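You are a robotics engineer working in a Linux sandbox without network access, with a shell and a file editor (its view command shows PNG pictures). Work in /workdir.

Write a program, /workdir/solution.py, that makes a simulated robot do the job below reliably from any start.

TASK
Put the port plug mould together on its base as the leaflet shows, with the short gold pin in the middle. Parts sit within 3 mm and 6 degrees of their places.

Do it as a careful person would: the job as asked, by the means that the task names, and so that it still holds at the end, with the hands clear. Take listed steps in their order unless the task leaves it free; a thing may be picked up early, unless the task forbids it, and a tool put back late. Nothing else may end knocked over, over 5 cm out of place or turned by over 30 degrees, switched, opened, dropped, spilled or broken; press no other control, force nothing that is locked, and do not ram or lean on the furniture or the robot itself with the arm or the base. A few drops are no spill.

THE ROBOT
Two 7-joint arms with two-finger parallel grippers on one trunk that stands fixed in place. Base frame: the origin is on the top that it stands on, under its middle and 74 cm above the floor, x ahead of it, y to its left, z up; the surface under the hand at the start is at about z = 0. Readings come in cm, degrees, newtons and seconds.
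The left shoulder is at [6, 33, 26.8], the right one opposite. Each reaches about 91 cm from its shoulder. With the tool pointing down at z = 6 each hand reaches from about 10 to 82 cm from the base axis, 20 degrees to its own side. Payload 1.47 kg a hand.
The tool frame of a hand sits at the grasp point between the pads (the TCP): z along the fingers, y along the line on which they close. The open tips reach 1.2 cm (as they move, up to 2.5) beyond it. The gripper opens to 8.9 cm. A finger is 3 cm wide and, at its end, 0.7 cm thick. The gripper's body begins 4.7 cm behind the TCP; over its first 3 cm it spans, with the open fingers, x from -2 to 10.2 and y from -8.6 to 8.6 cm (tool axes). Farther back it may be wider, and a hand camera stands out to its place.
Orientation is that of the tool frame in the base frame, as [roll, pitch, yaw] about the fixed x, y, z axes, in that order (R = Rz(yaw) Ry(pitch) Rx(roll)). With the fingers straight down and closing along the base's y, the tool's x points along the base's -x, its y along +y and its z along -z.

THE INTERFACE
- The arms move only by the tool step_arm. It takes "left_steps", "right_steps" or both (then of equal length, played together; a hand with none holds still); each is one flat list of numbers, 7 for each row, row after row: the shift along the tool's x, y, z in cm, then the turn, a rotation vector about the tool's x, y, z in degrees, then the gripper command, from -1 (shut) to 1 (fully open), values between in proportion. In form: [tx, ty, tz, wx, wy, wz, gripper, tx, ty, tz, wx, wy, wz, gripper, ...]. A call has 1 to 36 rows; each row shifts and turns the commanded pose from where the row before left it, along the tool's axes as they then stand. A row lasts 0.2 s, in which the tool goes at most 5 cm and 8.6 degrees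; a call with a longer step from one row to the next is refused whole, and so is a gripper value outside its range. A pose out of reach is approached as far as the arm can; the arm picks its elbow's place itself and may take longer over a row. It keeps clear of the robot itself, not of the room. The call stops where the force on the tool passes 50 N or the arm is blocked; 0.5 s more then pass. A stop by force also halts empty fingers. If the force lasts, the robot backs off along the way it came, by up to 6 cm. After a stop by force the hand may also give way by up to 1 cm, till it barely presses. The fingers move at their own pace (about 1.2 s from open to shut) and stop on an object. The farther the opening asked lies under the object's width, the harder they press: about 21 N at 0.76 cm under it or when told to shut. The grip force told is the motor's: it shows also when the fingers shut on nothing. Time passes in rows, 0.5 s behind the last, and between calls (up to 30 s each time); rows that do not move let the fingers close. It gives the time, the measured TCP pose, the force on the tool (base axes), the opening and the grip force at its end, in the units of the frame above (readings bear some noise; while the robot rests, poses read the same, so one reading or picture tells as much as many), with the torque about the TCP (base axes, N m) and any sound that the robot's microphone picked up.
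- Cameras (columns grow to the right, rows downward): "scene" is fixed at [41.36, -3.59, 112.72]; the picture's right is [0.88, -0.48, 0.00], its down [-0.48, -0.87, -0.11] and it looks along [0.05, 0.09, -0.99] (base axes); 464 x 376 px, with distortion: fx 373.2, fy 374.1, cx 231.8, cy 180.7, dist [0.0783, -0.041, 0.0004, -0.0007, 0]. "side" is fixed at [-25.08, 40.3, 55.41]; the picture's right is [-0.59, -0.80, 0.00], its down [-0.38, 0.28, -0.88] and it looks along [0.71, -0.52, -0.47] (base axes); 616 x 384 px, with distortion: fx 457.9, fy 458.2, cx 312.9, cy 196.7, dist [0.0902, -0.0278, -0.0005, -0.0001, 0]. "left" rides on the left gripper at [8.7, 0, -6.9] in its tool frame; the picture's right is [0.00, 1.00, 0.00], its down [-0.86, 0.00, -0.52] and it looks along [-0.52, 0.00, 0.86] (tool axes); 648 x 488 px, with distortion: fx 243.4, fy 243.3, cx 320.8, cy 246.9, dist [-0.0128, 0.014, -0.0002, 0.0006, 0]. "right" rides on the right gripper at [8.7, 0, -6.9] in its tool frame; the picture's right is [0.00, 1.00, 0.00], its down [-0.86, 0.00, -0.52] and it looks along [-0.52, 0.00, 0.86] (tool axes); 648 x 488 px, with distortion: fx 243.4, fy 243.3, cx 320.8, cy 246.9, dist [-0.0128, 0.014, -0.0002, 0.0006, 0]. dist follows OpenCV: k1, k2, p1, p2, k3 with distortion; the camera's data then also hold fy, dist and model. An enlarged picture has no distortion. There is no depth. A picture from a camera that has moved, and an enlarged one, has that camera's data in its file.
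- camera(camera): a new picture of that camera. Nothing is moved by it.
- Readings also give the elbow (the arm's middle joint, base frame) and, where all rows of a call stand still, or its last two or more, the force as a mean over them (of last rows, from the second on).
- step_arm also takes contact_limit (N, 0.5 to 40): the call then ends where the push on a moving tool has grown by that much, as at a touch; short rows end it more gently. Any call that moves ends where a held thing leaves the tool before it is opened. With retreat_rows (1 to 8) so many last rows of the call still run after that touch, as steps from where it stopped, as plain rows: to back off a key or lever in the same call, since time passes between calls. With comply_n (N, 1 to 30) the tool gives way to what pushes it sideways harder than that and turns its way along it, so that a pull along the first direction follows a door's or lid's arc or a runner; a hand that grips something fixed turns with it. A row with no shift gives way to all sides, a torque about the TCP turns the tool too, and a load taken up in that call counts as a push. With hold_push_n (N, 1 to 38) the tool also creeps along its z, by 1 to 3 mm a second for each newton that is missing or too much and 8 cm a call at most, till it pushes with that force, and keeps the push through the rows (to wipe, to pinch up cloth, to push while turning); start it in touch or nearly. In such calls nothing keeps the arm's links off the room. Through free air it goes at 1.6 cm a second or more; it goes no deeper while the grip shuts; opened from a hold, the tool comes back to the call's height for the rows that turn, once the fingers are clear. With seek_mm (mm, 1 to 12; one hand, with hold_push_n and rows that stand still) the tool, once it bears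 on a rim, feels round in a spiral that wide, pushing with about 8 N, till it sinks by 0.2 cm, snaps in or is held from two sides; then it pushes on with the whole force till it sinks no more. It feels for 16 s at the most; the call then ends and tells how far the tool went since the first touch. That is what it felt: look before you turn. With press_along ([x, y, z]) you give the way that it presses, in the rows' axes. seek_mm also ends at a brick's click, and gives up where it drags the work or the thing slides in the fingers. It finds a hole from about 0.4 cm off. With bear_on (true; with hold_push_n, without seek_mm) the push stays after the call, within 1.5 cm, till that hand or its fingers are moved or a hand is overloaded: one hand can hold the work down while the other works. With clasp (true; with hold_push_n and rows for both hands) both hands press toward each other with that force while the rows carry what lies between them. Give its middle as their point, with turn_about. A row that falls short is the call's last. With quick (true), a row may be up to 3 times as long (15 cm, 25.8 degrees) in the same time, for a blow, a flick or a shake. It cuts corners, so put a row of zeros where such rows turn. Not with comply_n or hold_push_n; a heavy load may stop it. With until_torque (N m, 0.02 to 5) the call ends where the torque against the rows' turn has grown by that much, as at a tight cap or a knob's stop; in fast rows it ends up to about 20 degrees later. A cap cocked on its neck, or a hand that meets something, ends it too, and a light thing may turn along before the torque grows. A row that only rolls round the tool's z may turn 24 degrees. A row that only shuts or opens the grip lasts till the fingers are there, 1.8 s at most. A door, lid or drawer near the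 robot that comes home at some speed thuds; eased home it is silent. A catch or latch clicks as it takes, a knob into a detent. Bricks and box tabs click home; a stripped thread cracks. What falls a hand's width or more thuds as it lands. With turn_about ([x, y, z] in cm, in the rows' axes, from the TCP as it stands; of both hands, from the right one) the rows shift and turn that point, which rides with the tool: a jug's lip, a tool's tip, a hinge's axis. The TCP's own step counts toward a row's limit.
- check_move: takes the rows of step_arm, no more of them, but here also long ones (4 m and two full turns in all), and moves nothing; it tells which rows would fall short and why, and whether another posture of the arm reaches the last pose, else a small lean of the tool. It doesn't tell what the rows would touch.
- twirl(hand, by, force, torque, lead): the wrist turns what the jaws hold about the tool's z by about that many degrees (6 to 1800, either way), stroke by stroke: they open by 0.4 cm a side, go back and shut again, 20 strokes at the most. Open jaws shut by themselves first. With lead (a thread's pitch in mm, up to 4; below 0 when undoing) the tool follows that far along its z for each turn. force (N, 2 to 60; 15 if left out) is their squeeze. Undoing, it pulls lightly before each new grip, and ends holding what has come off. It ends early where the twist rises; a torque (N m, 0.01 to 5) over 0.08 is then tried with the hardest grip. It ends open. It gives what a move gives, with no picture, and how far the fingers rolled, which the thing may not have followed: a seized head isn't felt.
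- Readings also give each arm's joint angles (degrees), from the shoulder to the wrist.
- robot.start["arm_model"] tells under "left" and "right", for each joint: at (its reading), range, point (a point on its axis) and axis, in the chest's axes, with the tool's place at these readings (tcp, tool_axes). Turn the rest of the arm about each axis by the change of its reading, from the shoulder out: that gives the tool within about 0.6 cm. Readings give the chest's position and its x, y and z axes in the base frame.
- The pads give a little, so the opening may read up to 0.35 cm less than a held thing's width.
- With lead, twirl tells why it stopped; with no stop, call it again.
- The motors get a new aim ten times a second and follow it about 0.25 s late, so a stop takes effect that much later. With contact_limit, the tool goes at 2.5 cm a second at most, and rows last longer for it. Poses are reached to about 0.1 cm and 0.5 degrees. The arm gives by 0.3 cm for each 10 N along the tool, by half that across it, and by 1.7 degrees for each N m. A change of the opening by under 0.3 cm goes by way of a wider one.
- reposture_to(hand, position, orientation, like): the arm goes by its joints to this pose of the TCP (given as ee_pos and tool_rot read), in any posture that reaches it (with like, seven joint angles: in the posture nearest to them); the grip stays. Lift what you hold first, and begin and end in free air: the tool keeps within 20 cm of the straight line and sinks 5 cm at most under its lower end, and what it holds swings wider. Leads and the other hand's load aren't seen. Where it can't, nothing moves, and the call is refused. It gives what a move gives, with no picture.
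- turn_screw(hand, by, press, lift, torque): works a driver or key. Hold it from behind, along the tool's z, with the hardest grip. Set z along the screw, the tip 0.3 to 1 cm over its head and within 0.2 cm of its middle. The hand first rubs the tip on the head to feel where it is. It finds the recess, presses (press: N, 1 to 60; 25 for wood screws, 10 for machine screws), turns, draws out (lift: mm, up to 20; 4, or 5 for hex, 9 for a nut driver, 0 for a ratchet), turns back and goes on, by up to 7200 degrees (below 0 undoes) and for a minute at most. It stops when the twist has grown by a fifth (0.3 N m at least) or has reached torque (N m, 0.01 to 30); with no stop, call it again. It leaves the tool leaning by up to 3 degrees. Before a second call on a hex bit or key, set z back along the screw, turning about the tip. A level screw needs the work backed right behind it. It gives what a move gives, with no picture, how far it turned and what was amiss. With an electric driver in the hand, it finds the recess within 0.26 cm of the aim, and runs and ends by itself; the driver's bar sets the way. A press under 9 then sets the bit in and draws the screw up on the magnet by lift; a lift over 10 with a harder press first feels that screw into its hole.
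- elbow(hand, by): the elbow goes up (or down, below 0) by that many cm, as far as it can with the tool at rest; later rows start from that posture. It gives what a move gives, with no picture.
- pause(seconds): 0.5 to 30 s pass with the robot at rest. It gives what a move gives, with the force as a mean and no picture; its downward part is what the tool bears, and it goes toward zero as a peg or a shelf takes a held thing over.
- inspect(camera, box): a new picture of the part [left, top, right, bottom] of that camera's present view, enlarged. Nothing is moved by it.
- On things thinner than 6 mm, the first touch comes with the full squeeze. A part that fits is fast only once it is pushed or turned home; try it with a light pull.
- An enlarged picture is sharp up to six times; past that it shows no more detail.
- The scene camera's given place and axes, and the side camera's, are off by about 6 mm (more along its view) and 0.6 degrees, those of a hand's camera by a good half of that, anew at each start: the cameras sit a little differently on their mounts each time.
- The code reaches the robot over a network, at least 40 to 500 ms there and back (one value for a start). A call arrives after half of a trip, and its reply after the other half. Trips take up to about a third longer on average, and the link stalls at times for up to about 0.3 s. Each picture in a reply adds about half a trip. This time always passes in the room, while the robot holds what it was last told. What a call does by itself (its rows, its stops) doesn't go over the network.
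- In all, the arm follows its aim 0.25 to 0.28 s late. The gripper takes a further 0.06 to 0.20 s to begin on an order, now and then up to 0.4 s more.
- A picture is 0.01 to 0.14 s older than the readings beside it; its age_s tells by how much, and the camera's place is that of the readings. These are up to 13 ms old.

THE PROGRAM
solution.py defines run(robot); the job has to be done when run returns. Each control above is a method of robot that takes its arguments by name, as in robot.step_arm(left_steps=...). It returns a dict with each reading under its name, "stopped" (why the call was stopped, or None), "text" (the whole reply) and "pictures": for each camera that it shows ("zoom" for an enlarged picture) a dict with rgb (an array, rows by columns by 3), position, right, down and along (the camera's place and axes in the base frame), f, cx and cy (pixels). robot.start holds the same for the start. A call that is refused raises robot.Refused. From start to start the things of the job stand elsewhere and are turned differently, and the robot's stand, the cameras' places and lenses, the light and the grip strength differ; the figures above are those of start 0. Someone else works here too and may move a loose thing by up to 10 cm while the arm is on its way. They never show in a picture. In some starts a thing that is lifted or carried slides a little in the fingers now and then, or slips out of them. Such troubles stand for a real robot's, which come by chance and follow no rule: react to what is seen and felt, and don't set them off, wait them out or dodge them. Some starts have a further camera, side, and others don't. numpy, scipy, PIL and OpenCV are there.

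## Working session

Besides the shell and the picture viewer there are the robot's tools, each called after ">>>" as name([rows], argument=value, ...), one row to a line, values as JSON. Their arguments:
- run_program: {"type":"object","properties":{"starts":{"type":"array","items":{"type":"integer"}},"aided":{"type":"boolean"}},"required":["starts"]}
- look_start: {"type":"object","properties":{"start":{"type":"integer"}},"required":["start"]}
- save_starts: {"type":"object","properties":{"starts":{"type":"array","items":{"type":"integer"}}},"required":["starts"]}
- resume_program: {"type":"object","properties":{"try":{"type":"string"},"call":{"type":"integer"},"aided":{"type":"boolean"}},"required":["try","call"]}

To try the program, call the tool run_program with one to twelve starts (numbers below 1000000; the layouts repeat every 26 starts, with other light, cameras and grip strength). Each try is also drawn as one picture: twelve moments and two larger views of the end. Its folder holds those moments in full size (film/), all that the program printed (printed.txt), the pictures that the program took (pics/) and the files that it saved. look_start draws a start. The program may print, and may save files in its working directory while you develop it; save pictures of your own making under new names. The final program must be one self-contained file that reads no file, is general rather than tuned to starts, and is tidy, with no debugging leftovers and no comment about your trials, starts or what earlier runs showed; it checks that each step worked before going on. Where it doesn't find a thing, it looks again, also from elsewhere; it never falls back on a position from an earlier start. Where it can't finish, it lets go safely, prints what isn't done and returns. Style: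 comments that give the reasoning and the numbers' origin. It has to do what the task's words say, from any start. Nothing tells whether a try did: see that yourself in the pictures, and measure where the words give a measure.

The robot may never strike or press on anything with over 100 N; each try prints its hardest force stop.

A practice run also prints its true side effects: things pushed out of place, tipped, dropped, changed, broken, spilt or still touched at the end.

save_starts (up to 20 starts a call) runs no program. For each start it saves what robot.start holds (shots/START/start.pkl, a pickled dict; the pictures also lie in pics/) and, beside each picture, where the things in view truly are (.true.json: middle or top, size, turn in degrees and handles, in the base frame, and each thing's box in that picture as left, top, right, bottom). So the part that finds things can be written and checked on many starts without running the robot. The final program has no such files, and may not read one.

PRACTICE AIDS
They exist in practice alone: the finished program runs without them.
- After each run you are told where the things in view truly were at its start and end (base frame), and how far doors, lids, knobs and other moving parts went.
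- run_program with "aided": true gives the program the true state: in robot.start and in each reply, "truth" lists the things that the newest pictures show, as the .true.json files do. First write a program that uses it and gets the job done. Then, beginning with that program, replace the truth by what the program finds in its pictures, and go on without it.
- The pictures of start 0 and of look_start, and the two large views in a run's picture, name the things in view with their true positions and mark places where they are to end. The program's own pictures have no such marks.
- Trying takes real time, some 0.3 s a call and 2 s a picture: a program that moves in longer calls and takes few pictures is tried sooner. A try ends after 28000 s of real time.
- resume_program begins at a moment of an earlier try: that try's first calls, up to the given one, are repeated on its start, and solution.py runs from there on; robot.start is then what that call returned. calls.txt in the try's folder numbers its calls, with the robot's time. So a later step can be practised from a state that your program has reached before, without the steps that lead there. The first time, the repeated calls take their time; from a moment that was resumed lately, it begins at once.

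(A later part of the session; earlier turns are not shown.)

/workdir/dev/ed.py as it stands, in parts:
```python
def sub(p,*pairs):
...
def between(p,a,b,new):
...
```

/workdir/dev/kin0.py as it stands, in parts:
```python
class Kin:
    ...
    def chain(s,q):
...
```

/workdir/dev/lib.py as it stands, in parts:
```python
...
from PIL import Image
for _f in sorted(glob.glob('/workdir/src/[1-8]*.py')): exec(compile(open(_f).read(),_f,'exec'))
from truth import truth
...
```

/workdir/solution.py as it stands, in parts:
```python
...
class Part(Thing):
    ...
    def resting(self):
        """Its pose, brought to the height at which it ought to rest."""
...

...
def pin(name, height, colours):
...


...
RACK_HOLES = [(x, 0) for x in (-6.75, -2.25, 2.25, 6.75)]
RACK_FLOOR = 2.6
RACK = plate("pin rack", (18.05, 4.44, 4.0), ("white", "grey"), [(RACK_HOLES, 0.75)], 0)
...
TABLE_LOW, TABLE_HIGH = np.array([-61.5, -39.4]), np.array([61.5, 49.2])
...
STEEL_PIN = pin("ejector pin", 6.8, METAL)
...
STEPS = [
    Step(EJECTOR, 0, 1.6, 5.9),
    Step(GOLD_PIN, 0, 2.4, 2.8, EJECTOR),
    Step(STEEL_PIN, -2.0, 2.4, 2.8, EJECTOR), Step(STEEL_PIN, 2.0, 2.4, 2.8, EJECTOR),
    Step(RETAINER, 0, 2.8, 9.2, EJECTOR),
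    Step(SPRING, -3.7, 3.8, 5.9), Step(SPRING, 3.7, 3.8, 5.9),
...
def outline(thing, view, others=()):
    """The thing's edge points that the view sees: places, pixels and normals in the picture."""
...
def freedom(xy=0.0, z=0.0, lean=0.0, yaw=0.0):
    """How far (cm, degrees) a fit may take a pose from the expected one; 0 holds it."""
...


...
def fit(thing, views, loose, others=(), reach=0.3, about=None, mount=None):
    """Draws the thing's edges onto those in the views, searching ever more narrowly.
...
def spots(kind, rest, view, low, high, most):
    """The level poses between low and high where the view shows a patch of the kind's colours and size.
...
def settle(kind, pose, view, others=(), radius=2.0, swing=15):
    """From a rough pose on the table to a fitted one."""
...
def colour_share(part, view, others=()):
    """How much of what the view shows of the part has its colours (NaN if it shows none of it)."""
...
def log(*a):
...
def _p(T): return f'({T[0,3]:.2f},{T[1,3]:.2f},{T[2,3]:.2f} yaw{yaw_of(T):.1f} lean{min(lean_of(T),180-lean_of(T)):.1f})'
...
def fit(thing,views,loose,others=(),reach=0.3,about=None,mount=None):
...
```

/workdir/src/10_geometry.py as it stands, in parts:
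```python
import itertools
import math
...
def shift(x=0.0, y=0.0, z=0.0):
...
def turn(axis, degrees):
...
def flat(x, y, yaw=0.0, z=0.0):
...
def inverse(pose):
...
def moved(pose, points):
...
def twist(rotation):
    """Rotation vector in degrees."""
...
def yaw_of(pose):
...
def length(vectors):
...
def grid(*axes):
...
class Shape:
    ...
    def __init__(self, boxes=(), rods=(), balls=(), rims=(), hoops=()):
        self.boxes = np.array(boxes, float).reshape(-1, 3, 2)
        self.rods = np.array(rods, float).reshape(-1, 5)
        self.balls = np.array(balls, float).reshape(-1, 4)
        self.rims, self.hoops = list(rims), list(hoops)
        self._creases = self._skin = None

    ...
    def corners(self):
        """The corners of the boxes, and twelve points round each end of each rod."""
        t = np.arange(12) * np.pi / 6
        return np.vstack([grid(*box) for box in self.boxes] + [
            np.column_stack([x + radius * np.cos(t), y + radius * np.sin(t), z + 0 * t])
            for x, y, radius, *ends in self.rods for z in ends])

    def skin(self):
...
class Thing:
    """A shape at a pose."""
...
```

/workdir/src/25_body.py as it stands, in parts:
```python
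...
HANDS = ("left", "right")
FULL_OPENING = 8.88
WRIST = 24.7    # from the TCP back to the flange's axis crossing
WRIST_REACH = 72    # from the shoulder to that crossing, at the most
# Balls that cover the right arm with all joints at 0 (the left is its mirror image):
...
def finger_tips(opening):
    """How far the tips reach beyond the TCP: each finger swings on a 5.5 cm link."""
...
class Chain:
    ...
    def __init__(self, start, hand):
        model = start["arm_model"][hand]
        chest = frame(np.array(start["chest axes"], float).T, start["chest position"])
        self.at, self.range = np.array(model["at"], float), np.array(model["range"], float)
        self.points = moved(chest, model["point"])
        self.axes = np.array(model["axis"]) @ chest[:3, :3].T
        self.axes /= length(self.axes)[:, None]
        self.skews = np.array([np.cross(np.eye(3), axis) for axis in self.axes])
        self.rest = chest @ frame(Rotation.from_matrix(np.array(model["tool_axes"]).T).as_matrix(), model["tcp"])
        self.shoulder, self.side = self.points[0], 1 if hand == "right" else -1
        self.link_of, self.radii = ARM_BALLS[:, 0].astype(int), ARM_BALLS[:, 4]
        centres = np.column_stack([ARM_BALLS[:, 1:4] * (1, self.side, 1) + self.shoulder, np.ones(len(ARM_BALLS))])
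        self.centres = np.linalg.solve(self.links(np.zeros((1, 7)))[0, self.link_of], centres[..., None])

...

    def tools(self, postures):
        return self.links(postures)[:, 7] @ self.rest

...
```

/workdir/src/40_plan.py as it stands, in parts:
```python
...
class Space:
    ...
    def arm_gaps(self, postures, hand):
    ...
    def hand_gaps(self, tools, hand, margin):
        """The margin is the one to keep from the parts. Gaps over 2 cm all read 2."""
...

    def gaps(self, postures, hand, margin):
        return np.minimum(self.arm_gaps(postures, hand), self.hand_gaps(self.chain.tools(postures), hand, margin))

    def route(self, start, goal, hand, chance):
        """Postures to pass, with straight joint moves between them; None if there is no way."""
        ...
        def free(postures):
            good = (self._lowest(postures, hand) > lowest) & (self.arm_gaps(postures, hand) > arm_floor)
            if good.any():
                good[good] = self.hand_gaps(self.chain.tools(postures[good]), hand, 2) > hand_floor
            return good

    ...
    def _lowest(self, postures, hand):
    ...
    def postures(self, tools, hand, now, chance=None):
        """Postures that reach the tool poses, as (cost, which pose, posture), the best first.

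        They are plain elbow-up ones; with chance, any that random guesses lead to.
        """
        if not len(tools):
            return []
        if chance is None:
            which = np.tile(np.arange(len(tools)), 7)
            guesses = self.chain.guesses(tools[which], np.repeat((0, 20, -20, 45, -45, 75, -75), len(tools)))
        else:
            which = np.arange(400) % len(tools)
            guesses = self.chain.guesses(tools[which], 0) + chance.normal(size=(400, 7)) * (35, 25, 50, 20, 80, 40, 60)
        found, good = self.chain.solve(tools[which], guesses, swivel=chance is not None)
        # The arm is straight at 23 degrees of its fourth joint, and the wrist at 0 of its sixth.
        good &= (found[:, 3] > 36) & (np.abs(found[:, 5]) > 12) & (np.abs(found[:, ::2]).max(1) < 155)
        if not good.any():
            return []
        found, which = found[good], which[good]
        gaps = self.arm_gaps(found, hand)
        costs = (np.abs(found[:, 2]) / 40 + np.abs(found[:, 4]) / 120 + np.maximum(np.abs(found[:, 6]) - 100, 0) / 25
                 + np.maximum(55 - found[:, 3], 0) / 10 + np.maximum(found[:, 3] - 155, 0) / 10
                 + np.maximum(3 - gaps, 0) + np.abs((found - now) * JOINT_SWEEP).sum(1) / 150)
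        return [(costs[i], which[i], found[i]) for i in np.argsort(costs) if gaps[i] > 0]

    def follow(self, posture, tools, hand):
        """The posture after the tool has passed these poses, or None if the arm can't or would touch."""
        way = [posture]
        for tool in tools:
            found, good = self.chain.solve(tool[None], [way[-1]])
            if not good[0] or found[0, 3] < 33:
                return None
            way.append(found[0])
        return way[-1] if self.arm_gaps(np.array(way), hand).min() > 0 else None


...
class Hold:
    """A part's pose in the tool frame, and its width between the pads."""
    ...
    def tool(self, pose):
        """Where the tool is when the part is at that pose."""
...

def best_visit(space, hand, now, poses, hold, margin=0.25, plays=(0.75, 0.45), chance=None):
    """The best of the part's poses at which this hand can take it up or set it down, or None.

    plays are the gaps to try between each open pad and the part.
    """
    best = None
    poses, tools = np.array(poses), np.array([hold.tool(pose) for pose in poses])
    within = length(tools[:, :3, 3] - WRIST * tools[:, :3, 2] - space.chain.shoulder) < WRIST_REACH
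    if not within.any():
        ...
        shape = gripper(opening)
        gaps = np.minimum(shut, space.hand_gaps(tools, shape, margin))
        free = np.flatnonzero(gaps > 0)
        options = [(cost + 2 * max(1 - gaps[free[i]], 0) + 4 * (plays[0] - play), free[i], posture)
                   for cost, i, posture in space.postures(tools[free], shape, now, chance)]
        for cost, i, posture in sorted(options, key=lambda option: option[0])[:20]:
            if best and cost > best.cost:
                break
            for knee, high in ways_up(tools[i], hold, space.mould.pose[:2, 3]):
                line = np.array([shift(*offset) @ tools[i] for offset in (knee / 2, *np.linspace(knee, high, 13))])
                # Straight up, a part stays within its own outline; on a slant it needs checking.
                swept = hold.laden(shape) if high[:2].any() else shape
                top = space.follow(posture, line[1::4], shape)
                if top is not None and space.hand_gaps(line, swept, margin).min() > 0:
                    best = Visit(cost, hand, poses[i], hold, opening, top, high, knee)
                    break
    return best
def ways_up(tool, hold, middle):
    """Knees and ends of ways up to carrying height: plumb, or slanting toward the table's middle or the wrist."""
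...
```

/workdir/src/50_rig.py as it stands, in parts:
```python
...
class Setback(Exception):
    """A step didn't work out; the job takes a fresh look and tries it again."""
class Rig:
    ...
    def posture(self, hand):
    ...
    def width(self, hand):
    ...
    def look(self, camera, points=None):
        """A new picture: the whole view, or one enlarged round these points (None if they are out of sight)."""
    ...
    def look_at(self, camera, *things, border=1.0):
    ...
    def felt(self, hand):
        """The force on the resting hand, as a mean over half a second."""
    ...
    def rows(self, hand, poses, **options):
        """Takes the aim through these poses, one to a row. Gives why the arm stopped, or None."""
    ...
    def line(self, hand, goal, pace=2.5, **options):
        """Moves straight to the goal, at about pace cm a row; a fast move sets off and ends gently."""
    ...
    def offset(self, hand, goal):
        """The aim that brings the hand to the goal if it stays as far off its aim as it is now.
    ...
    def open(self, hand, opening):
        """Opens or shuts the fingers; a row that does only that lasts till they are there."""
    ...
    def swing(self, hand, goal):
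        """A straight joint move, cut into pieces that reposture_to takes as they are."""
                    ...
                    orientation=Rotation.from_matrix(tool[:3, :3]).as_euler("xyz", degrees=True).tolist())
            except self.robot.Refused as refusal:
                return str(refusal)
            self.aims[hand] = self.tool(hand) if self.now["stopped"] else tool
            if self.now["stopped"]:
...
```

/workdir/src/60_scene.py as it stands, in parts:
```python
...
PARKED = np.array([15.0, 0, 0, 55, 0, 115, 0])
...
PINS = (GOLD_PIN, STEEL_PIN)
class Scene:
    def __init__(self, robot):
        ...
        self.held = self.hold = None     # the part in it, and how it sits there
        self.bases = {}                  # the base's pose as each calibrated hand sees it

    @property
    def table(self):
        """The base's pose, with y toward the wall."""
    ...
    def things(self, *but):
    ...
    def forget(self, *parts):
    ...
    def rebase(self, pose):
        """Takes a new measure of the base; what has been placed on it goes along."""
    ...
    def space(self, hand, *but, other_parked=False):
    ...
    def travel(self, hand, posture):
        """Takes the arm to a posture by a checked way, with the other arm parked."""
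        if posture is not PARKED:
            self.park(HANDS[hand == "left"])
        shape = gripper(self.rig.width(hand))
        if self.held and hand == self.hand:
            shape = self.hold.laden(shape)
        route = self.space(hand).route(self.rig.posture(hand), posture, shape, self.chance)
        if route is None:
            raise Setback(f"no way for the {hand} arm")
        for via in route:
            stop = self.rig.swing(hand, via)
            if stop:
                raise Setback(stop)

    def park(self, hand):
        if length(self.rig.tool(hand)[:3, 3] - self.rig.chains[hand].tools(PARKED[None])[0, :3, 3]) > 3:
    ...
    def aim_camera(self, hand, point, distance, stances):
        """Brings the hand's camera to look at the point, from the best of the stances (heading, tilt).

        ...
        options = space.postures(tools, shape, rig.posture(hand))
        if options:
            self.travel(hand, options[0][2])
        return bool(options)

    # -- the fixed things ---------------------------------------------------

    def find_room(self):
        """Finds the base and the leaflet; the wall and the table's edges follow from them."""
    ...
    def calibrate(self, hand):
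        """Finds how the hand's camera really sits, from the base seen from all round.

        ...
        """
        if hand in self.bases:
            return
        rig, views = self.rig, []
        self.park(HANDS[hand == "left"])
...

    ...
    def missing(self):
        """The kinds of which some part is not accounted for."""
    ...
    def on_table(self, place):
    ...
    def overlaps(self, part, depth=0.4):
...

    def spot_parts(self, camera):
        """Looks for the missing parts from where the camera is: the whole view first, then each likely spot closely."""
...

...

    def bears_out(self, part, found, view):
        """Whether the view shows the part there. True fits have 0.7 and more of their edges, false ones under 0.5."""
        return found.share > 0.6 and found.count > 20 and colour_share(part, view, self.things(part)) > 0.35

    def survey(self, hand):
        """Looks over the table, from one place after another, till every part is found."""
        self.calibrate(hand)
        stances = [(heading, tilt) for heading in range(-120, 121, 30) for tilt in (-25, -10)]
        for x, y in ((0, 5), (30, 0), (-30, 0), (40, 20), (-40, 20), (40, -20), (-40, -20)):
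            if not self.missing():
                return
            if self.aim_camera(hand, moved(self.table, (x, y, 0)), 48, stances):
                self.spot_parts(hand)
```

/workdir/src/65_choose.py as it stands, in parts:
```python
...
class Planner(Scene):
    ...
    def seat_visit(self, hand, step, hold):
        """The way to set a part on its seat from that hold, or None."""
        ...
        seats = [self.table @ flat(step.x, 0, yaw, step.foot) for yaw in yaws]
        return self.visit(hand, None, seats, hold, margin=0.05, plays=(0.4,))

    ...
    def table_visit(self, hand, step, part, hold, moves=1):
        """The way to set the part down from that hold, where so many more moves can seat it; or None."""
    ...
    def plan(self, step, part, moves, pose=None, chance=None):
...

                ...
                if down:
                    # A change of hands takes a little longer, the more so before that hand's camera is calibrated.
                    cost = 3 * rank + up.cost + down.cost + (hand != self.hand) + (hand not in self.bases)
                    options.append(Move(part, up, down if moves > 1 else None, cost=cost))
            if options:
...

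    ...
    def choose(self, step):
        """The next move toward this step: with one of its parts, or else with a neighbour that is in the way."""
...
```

```bash
cd /workdir && export OMP_NUM_THREADS=1 && python3 - <<'EOF'
exec(open('/workdir/dev/ed.py').read())
sub('src/10_geometry.py',("self._creases = self._skin = None","self._creases = self._corners = self._skin = None"),
("""        t = np.arange(12) * np.pi / 6
        return np.vstack([grid(*box) for box in self.boxes] + [
            np.column_stack([x + radius * np.cos(t), y + radius * np.sin(t), z + 0 * t])
            for x, y, radius, *ends in self.rods for z in ends])
""","""        if self._corners is None:
            t = np.arange(12) * np.pi / 6
            self._corners = np.vstack([grid(*box) for box in self.boxes] + [
                np.column_stack([x + radius * np.cos(t), y + radius * np.sin(t), z + 0 * t])
                for x, y, radius, *ends in self.rods for z in ends])
        return self._corners
"""))
sub('src/25_body.py',("WRIST_REACH = 72 ","WRIST_REACH = 72.2 "))
sub('src/40_plan.py',("plays=(0.75, 0.45), chance=None):","plays=(0.75, 0.45), chance=None, plumb=False):"),
("in ways_up(tools[i], hold, space.mould.pose[:2, 3]):","in ways_up(tools[i], hold, space.mould.pose[:2, 3])[:1 if plumb else None]:"),
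("""        good &= (found[:, 3] > 36)""","""        good &= self.allowed(found) & (found[:, 3] > 36)"""),
("""    def gaps(self, postures, hand, margin):
        return np.minimum(self.arm_gaps(postures, hand), self.hand_gaps(self.chain.tools(postures), hand, margin))
""","""    def allowed(self, postures):
        \"\"\"Which postures are well away from those that the controller has turned down.\"\"\"
        return (np.abs(postures[:, None] - self.chain.refused).max(2) > 6).all(1)
"""),
("""            good = (self._lowest(postures, hand) > lowest) & (self.arm_gaps(postures, hand) > arm_floor)
""","""            good = (self._lowest(postures, hand) > lowest) & (self.arm_gaps(postures, hand) > arm_floor)
            good &= self.allowed(postures) | (np.abs(postures - start).max(1) < 12)
"""),
("""        return way[-1] if self.arm_gaps(np.array(way), hand).min() > 0 else None""",
"""        way = np.array(way)
        return way[-1] if self.arm_gaps(way, hand).min() > 0 and self.allowed(way).all() else None"""))
sub('src/25_body.py',("""        self.link_of, self.radii =""","""        self.refused = np.zeros((0, 7))    # postures that the controller would not take
        self.link_of, self.radii ="""))
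sub('src/50_rig.py',("""            except self.robot.Refused as refusal:
""","""            except self.robot.Refused as refusal:
                chain.refused = np.vstack([chain.refused, (posture + self.posture(hand)) / 2, posture])
"""))
sub('src/65_choose.py',("margin=0.05, plays=(0.4,))","margin=0.05, plays=(0.4,), plumb=True)"),
("""                    # A change of hands takes a little longer, the more so before that hand's camera is calibrated.
                    cost = 3 * rank + up.cost + down.cost + (hand != self.hand) + (hand not in self.bases)
""","""                    # A change of hands takes a little longer.
                    cost = 3 * rank + up.cost + down.cost + (hand != self.hand)
"""))
sub('src/60_scene.py',("""        self.bases = {}                  # the base's pose as each calibrated hand sees it
""","""        self.bases = {}                  # the base's pose as each hand sees it
        self.last_seen = {}              # where each kind of part last went missing
        self.fallen = set()              # the kinds of which a part may be lying on its side
"""),
("""        if posture is not PARKED:
            self.park(HANDS[hand == "left"])
""","""        if posture is not PARKED:
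            self.park(HANDS[hand == "left"])
            self.hand = hand
"""),
("""        route = self.space(hand).route(self.rig.posture(hand), posture, shape, self.chance)
        if route is None:
            raise Setback(f"no way for the {hand} arm")
        for via in route:
            stop = self.rig.swing(hand, via)
            if stop:
                raise Setback(stop)
""","""        route = self.space(hand).route(self.rig.posture(hand), posture, shape, self.chance)
        if route is None:
            self.rig.chains[hand].refuse(posture)
            raise Setback(f"no way for the {hand} arm")
        for via in route:
            stop = self.rig.swing(hand, via)
            if stop:
                raise Setback(stop)
"""),
("""        if options:
            self.travel(hand, options[0][2])
        return bool(options)
""","""        try:
            if options:
                self.travel(hand, options[0][2])
        except Setback:
            return False
        return bool(options)
"""),
("""        if hand in self.bases:
            return
        rig, views""","""        rig, views"""))
sub('src/50_rig.py',("chain.refused = np.vstack([chain.refused, (posture + self.posture(hand)) / 2, posture])","chain.refuse((posture + self.posture(hand)) / 2, posture)"))
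sub('src/25_body.py',("""    def tools(self, postures):""","""    def refuse(self, *postures):
        self.refused = np.vstack([self.refused, *postures])

    def tools(self, postures):"""))
between('src/60_scene.py','    def spot_parts(',None,'''    def bears_out(self, part, found, view):
        """Whether the view shows the part there. True fits have 0.7 and more of their edges, false ones under 0.5."""
        return found.share > 0.6 and found.count > 20 and colour_share(part, view, self.things(part)) > 0.35

    def spot_parts(self, camera, wide=None):
        """Looks for the missing parts from where the camera is: the whole view first, then each likely spot closely."""
        if self.missing():
            wide = wide or self.rig.look(camera)
        for kind in self.missing():
            # Pins stand in the rack only.
            for rest in kind.rests[kind in PINS:1 + (kind in self.fallen)]:
                self.spot_kind(camera, wide, kind, rest)
        self.spot_pins(camera)

    def spot_kind(self, camera, wide, kind, rest):
        corners = moved(self.table, grid(*zip(TABLE_LOW, TABLE_HIGH), [0]))[:, :2]
        for rough in spots(kind, rest, wide, corners.min(0), corners.max(0), 12):
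            middle = np.append(Part(kind, rough).middle[:2], 0.3)
            if kind not in self.missing():
                return
            if not self.on_table(middle) or any(t.distance(middle[None])[0] < 0.3 for t in self.things() + self.room):
                continue
            view = self.rig.look_at(camera, Thing(kind.shape, rough), border=3)
            if view is not None:
                # A small patch of colour tells little of a part's heading.
                swing = 15 if kind.radius > 4 else 180 if kind.round else 90
                found = settle(kind, rough, view, self.things(), swing=swing)
                part = Part(kind, found.pose)
                if self.bears_out(part, found, view) and not self.overlaps(part):
                    self.loose.append(part)

    def spot_pins(self, camera):
        rack = next((part for part in self.loose if part.kind is RACK), None)
        if rack is None or not set(PINS) & set(self.missing()) or not self.refit(camera, rack):
            return
        for x, y in RACK_HOLES:
            pose = rack.pose @ shift(x, y, RACK_FLOOR)
            if any(length(part.pose[:3, 3] - pose[:3, 3]) < 1 for part in self.loose):
                continue
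            view = self.rig.look_at(camera, Thing(STEEL_PIN.shape, pose))
            for kind in PINS:
                if view is not None and kind in self.missing():
                    found = settle(kind, pose, view, self.things(), radius=0.4)
                    part = Part(kind, found.pose, RACK_FLOOR)
                    if self.bears_out(part, found, view):
                        self.loose.append(part)
                        break

    def refit(self, camera, part):
        """Looks closely at a loose part. Gives whether it is there, or None if it is hidden; if gone, it is forgotten."""
        others = self.things(part)
        view = self.rig.look_at(camera, part)
        if view is None or len(outline(part, view, others)[0]) <= 20:
            return None
        found = settle(part.kind, part.resting(), view, others, radius=0.8, swing=3)
        if found.share > 0.55:
            part.pose = found.pose
            return True
        self.last_seen[part.kind] = part.middle
        self.forget(part, *[pin for pin in self.loose if part.kind is RACK and pin.foot == RACK_FLOOR])
        return False

    def check_round(self, hand, place):
        """Makes sure that the parts round a place are still where they were; one may have been moved by 10 cm."""
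        wide = self.rig.look(hand)
        for part in list(self.loose):
            others = self.things(part)
            if part.distance(place[None])[0] < 20 and len(outline(part, wide, others)[0]) > 20:
                found = fit(part, [wide], freedom(xy=0.2, yaw=1), others)
                if not self.bears_out(Part(part.kind, found.pose), found, wide):
                    self.refit(hand, part)
        known = len(self.loose)
        self.spot_parts(hand, wide)
        for part in self.loose[known:]:
            if part.distance(place[None])[0] < 15:
                raise Setback(f"the {part.kind.name} has turned up in a new place")

    def survey(self, kind=None):
        """Looks over the table, from one place after another, till every part is found, or one of this kind.

        The search for one kind begins where it went missing, and goes round a second time from nearer by.
        """
        # Over the table's middle and its ends, then round the mast, which hides much.
        stations = [*moved(self.table, [(0, 5, 0), (30, 0, 0), (-30, 0, 0), (40, 20, 0), (-40, 20, 0), (40, -20, 0),
                                        (-40, -20, 0)]), *np.array([(8, 0, 0), (0, 12, 0), (0, -12, 0)])]
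        rounds = [(48, (-25, -10)), (34, (10, 25))][:2 if kind else 1]
        plan = list(itertools.product(rounds, stations))
        if kind in self.last_seen:
            place = self.last_seen[kind] * (1, 1, 0)
            plan = [(way, place) for way in rounds[::-1]] + sorted(plan, key=lambda p: (-p[0][0], length(p[1] - place)))
        for (distance, tilts), point in plan:
            if any(part.kind is kind for part in self.loose) or not self.missing():
                return
            stances = list(itertools.product(range(-120, 121, 30), tilts))
            if any(self.aim_camera(hand, point, distance, stances) for hand in sorted(HANDS, key=lambda h: h != self.hand)):
                self.spot_parts(self.hand)
''')
EOF
cat > src/70_hands.py <<'EOF'


# ---------------------------------------------------------------------------
# Handling: taking a part up, setting it down, drawing it along, and seating it
# ---------------------------------------------------------------------------

TOUCH = 4                # N: well over the force readings' noise of about 1 N
SIDEWAYS_GIVE = 0.015    # cm that the arm gives for each N across the tool


class Handler(Planner):
    def __init__(self, robot):
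        super().__init__(robot)
        self.below = None    # while the hand is down on a visit: that visit, and the tool pose at its end

    def move(self, goal):
        """A move through what should be free air, which ends at a touch."""
        stop = self.rig.line(self.hand, self.rig.offset(self.hand, goal), contact_limit=TOUCH)
        if stop:
            raise Setback(stop)

    def back_out(self):
        """Leaves a visit by the way that was checked for it."""
        if self.below:
            (visit, end), self.below = self.below, None
            rig, hand = self.rig, self.hand
            rise = end[2, 3] + visit.knee[2] - rig.aims[hand][2, 3]
            stop = rise > 0.1 and rig.line(hand, shift(z=rise) @ rig.aims[hand], pace=0.5)
            if not stop and rise > -0.5 and length(rig.aims[hand][:2, 3] - end[:2, 3]) > 1:
                stop = rig.line(hand, shift(*visit.knee) @ end)
            stop = stop or rig.line(hand, shift(*visit.high) @ end)
            if stop:
                self.below = visit, end
                raise Setback(stop)

    def come_down(self, part, visit):
        """Brings the open hand to the knee over a loose part, looking again on the way. Gives the tool pose below."""
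        rig, hand = self.rig, visit.hand
        # The visit's pose may be one of the part's twins, or a spot on its top.
        twin = inverse(part.resting()) @ visit.pose
        self.park(HANDS[hand == "left"])
        rig.open(hand, visit.opening)
        self.travel(hand, visit.posture)
        self.check_round(hand, part.middle)
        for at_knee in (False, True):
            if part not in self.loose or self.refit(hand, part) is False:
                raise Setback(f"the {part.kind.name} is not where it was")
            self.below = visit, visit.hold.tool(part.pose @ twin)
            if not at_knee:
                self.move(shift(*visit.knee) @ self.below[1])
        return self.below[1]

    def take(self, part, visit):
        rig, hand = self.rig, visit.hand
        end = self.come_down(part, visit)
        self.move(end)
        self.forget(part)
        part.pose = end @ visit.hold.pose
        view = rig.look_at(hand, part)
        found = fit(part, [view], freedom(xy=0.1, yaw=0.5), self.things())
        self.held, self.hold = part, Hold(part.kind, inverse(view.tool) @ found.pose, visit.hold.width)
        # The pads bring the part to their middle.
        self.hold.pose[1, 3] = 0
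        rig.open(hand, 0)
        log('gripped', part.kind.name, rig.width(hand), rig.now[hand + '_gripper_force'], self.hold.pose[:3,3]-visit.hold.pose[:3,3])
        self.check_grip()
        self.below = visit, rig.aims[hand]
        self.back_out()
        self.see_held()

    def check_grip(self):
        if self.held and abs(self.rig.width(self.hand) - self.hold.width) > 0.4:
            raise Setback(f"the {self.held.kind.name} is not in the fingers")

    def see_held(self, *more):
        """Measures how the part sits in the fingers, in a picture that also shows the other things."""
        self.check_grip()
        part, hold = self.held, self.hold
        part.pose = self.rig.tool(self.hand) @ hold.pose
        view = self.rig.look_at(self.hand, part, *more)
        part.pose = view.tool @ hold.pose
        # It most likely sits as it did. If it has slid, it did so in the pads' plane.
        still, slid = (np.array(loose) for loose in ((0.03, 0.03, 0.01, 0.002, 0.002, 0.003), (0.3, 0.05, 0.3, 0.005, 0.1, 0.01)))
        found = fit(part, [view], still, self.things(), about=view.tool)
        starts = [(0, 0, 0)] + list(grid((-0.5, 0, 0.5), (0, 0.45, 0.9), (-7, 0, 7)) if found.share < 0.6 else ())
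        pads = view.tool @ shift(z=finger_tips(hold.width) - part.kind.bite / 2)
        others = [fit(Thing(part.shape, pads @ shift(x, 0, z) @ turn("y", angle) @ inverse(pads) @ part.pose),
                      [view], slid, self.things(), about=pads) for x, z, angle in starts]
        best = max(others, key=lambda other: other.share)
        found = best if best.share > max(found.share + 0.1, 0.5) else found
        log('hold', (inverse(view.tool) @ found.pose - hold.pose)[:3, 3], twist(inverse(view.tool) @ found.pose @ inverse(hold.pose)), f'{found.share:.2f}', 'SLID' if found is best else '')
        part.pose, hold.pose = found.pose, inverse(view.tool) @ found.pose
        return view

    def let_go(self, opening):
        self.held.pose = self.rig.tool(self.hand) @ self.hold.pose
        self.last_seen[self.held.kind] = self.held.middle
        self.held = None
        self.rig.open(self.hand, opening)
        self.below = self.below[0], self.rig.tool(self.hand)
        self.back_out()

    def set_down(self, visit):
        """Sets the held part on the table."""
        rig, hand, part = self.rig, self.hand, self.held
        self.travel(hand, visit.posture)
        self.see_held()
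        self.check_round(hand, visit.pose[:3, 3])
        self.below = visit, self.hold.tool(visit.pose)
        self.move(shift(*visit.knee) @ self.below[1])
        self.see_held()
        self.move(shift(z=0.5) @ self.hold.tool(visit.pose))
        # The table takes the part's weight first, so a light push shows that it is down.
        rig.line(hand, shift(z=-1) @ rig.aims[hand], pace=0.15, contact_limit=TOUCH)
        self.check_grip()
        self.let_go(visit.opening)
        part.foot = 0.0
        self.loose.append(part)
        if self.refit(hand, part) is False:
            self.fallen.add(part.kind)

    def drag(self, part, visit, way):
        """Presses on a flat part and draws it along. The finger tips hold much better than the table, at 0.35."""
        rig, hand = self.rig, visit.hand
        end = self.come_down(part, visit)
        self.move(shift(z=0.3) @ end)
        rig.line(hand, shift(z=-1.2) @ rig.aims[hand], pace=0.15, contact_limit=TOUCH)
        start, down = rig.tool(hand), (-rig.aims[hand][2, :3]).tolist()
        rig.line(hand, shift(*way) @ rig.aims[hand], pace=0.4, hold_push_n=7, press_along=down)
        part.pose = shift(*(rig.tool(hand) - start)[:2, 3]) @ part.pose
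        self.back_out()
        if self.refit(hand, part) is False:
            self.spot_parts(hand)

    def host_of(self, step):
        return next(part for part in [self.base] + self.placed if part.kind is step.host)

    def see_mould(self, view, host):
        """Measures the base and the host in this view. Each arm's readings have their own bias of about 1 mm."""
        for thing in dict.fromkeys((self.base, host)):
            others = self.things(thing) + [self.held] * bool(self.held)
            found = fit(thing, [view], freedom(xy=0.1, z=0.03, yaw=0.3), others)
            if found.share > 0.6 and found.count > 20:
                if thing is self.base:
                    self.bases[self.hand] = found.pose
                    self.rebase(found.pose)
                thing.pose = found.pose

    def seat(self, step, visit):
        """Lines the held part up over its seat in three looks, each from nearer by, and sets it there."""
        hand, host = self.hand, self.host_of(step)
        yaw, planned = yaw_of(inverse(self.table) @ visit.pose), self.hold.pose
        self.travel(hand, visit.posture)
        for rise, shown in ((2.0, self.base), (0.8, host), (0.3, host)):
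            self.see_mould(self.see_held(shown), host)
            if length(inverse(planned)[:3, 3] - inverse(self.hold.pose)[:3, 3]) > 0.25:
                raise Setback(f"the {step.kind.name} has slid, so the fingers' way must be checked again")
            seat = moved(host.pose, (step.x, 0, step.foot - host.foot))
            self.below = visit, self.hold.tool(flat(*seat[:2], yaw_of(host.pose) + yaw, seat[2]))
            self.move(shift(z=step.entry - step.foot + rise) @ self.below[1])
        self.push_home(seat[2])
        self.let_go(visit.opening)

    def push_home(self, home):
        """Lowers the part till it bears on its seat, feeling for the way where it catches."""
        rig, hand, part = self.rig, self.hand, self.held
        tare, left = rig.felt(hand), math.inf
        for attempt in range(6):
            before, left = left, (rig.tool(hand) @ self.hold.pose)[2, 3] - home
            stop = rig.line(hand, shift(z=-left - 0.4) @ rig.aims[hand], pace=0.3, contact_limit=TOUCH + 2 * attempt)
            self.check_grip()
            left = (rig.tool(hand) @ self.hold.pose)[2, 3] - home
            log('lowered', part.kind.name, _p(inverse(self.table) @ rig.tool(hand) @ self.hold.pose), f'left {left:.2f}', bool(stop))
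            if left > 0.2:
                self.see_held()
                left = part.pose[2, 3] - home
            if left < 0.2:
                return
            push = (rig.felt(hand) - tare)[:2]
            log('CAUGHT', push)
            if length(push) > 1.5 or left < before - 0.3:
                # A taper or a bore pushes it aside: go with the push, backing off a little.
                rig.line(hand, shift(*(push * SIDEWAYS_GIVE), 0.3) @ rig.aims[hand])
            else:
                rig.rows(hand, [rig.aims[hand]] * 3, hold_push_n=8, seek_mm=3, press_along=(-rig.aims[hand][2, :3]).tolist())
        raise Setback(f"the {part.kind.name} doesn't go home")

    def check_seat(self, step):
        """Whether the hand's camera shows the part on its seat; if so, it counts as placed."""
        host = self.host_of(step)
        view = self.rig.look_at(self.hand, host)
        if view is None:
            return False
        self.see_mould(view, host)
        part = Part(step.kind, host.pose @ shift(step.x, 0, step.foot - host.foot), step.foot)
        found = fit(part, [view], freedom(xy=0.1, z=0.03 * step.kind.radius, yaw=0 if step.kind.round else 1), self.things())
        log('seated', part.kind.name, (inverse(part.pose) @ found.pose)[:3, 3], found.share, found.count, colour_share(Part(part.kind, found.pose), view, self.things()))
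        if found.share < 0.55 or length(found.pose[:3, 3] - part.pose[:3, 3]) > 0.25:
            return False
        part.pose = found.pose
        self.placed.append(part)
        return True
EOF
cat > src/80_job.py <<'EOF'


# ---------------------------------------------------------------------------
# The job
# ---------------------------------------------------------------------------

class Job(Handler):
    def __init__(self, robot):
        super().__init__(robot)
        self.near_seat = False    # whether a part has left the fingers where it may have come onto its seat
        self.tries = 0            # to seat the part from its present hold

    def prepare(self):
        self.find_room()
        # The arm farther from the wall has more room, so it comes last and stays for the survey.
        for hand in sorted(HANDS, key=lambda hand: -moved(inverse(self.table), self.rig.chains[hand].shoulder)[1]):
            self.calibrate(hand)
        self.survey()

    def advance(self, step):
        """Does the next thing toward this step. Gives whether the step is done."""
        if self.held:
            self.rebase(self.bases[self.hand])
            visit = self.held.kind is step.kind and self.tries < 3 and self.seat_visit(self.hand, step, self.hold)
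            if not visit:
                self.put_away()
                return False
            self.tries += 1
            self.seat(step, visit)
            self.near_seat = True
        if self.near_seat:
            self.near_seat = False
            return self.seek_on_mould(step)
        self.survey(step.kind)
        if not any(part.kind is step.kind for part in self.loose):
            raise Setback(f"the {step.kind.name} is not to be found")
        move, self.tries = self.choose(step), 0
        log('=== MOVE', move.part.kind.name, move.up.hand, _p(move.part.pose), 'tool', _p(move.up.hold.tool(move.up.pose)), 'drag' if move.way is not None else 'put' if move.down else 'seat')
        if move.way is not None:
            self.drag(move.part, move.up, move.way)
        else:
            self.take(move.part, move.up)
            if move.down:
                self.set_down(self.visit(self.hand, None, [move.down.pose], self.hold) or move.down)
        return False

    def put_away(self):
        """Sets the held part down, to be taken afresh."""
        step = next(step for step in STEPS if step.kind is self.held.kind)
        for moves in range(1, len(self.held.kind.rests) + 1):
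            visit = self.table_visit(self.hand, step, self.held, self.hold, moves)
            if visit:
                return self.set_down(visit)
        raise Setback(f"no place to set the {self.held.kind.name} down")

    def seek_on_mould(self, step):
        """Whether the part is on its seat, as seen from where the hand is or else from both long sides."""
        if self.check_seat(step):
            return True
        seat = moved(self.table, (step.x, 0, step.foot))
        for headings in (range(-120, 0, 30), range(30, 121, 30)):
            if self.aim_camera(self.hand, seat, 25, [(heading, 0) for heading in headings]) and self.check_seat(step):
                return True
        self.fallen.add(step.kind)
        return False

    def recover(self):
        """After a setback: takes note of a part that has left the fingers, and gets the hand clear."""
        self.rig.felt(self.hand)
        try:
            self.check_grip()
        except Setback:
            part, self.held = self.held, None
            place = self.rig.tool(self.hand)[:3, 3]
            self.last_seen[part.kind] = place
            self.fallen.add(part.kind)
            self.near_seat = length(place[:2] - self.table[:2, 3]) < 10
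            # Shut fingers might still catch on it.
            self.rig.open(self.hand, self.below[0].opening if self.below else FULL_OPENING)
        self.back_out()

    def do(self, step):
        """A step takes two to six actions; the rest of the rounds are for setbacks."""
        reason = "it takes too many moves"
        for _ in range(16):
            try:
                if self.advance(step):
                    return
            except Setback as setback:
                reason = setback
                log('SETBACK', setback); print('setback', step.kind.name, str(setback)[:100])
                for _ in range(2):
                    with contextlib.suppress(Setback):
                        self.recover()
                        break
        raise Setback(reason)

    def finish(self):
        """Leaves the hands empty and clear."""
        for action in (self.recover, lambda: self.held and self.put_away(), *[functools.partial(self.park, hand) for hand in HANDS]):
            with contextlib.suppress(Setback):
                action()


def run(robot):
    job = Job(robot)
    try:
        job.prepare()
        for step in STEPS:
            job.do(step)
    except Setback as setback:
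        print(f"Stopped: {setback}. Not fitted: {', '.join(step.kind.name for step in STEPS[len(job.placed):])}.")
    else:
        print("The mould is put together.")
    if job.hand:
        job.finish()
EOF
sed -i 's/^import itertools$/import contextlib\nimport functools\nimport itertools/' src/10_geometry.py; sed -i "s#src/\[1-8\]#src/[1-8]#" dev/lib.py; python3 dev/build.py debug; python3 -m pyflakes solution.py 2>/dev/null | head
```

```text
2007 lines
```

```bash
cd /workdir; ls; wc -l src/*.py dev/*.py; ls runs | tail -20
```

```text
dev
pics
runs
shots
solution.py
src
src_bak1
start0
tmp
   213 src/10_geometry.py
   156 src/20_parts.py
   131 src/25_body.py
   302 src/30_vision.py
   297 src/40_plan.py
   141 src/50_rig.py
   257 src/60_scene.py
   134 src/65_choose.py
   202 src/70_hands.py
   116 src/80_job.py
     4 dev/build.py
    56 dev/debug.py
     9 dev/ed.py
     8 dev/exp1.py
    28 dev/exp2.py
    14 dev/exp3.py
    28 dev/exp4.py
    21 dev/fake.py
    33 dev/fit0.py
    33 dev/kin0.py
    72 dev/lib.py
   102 dev/meas.py
    65 dev/mini.py
  2422 total
003_start22
004_start22
005_start22
006_start5
007_start0
008_start16
009_start16
010_start16
010_start20
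011_start0
```

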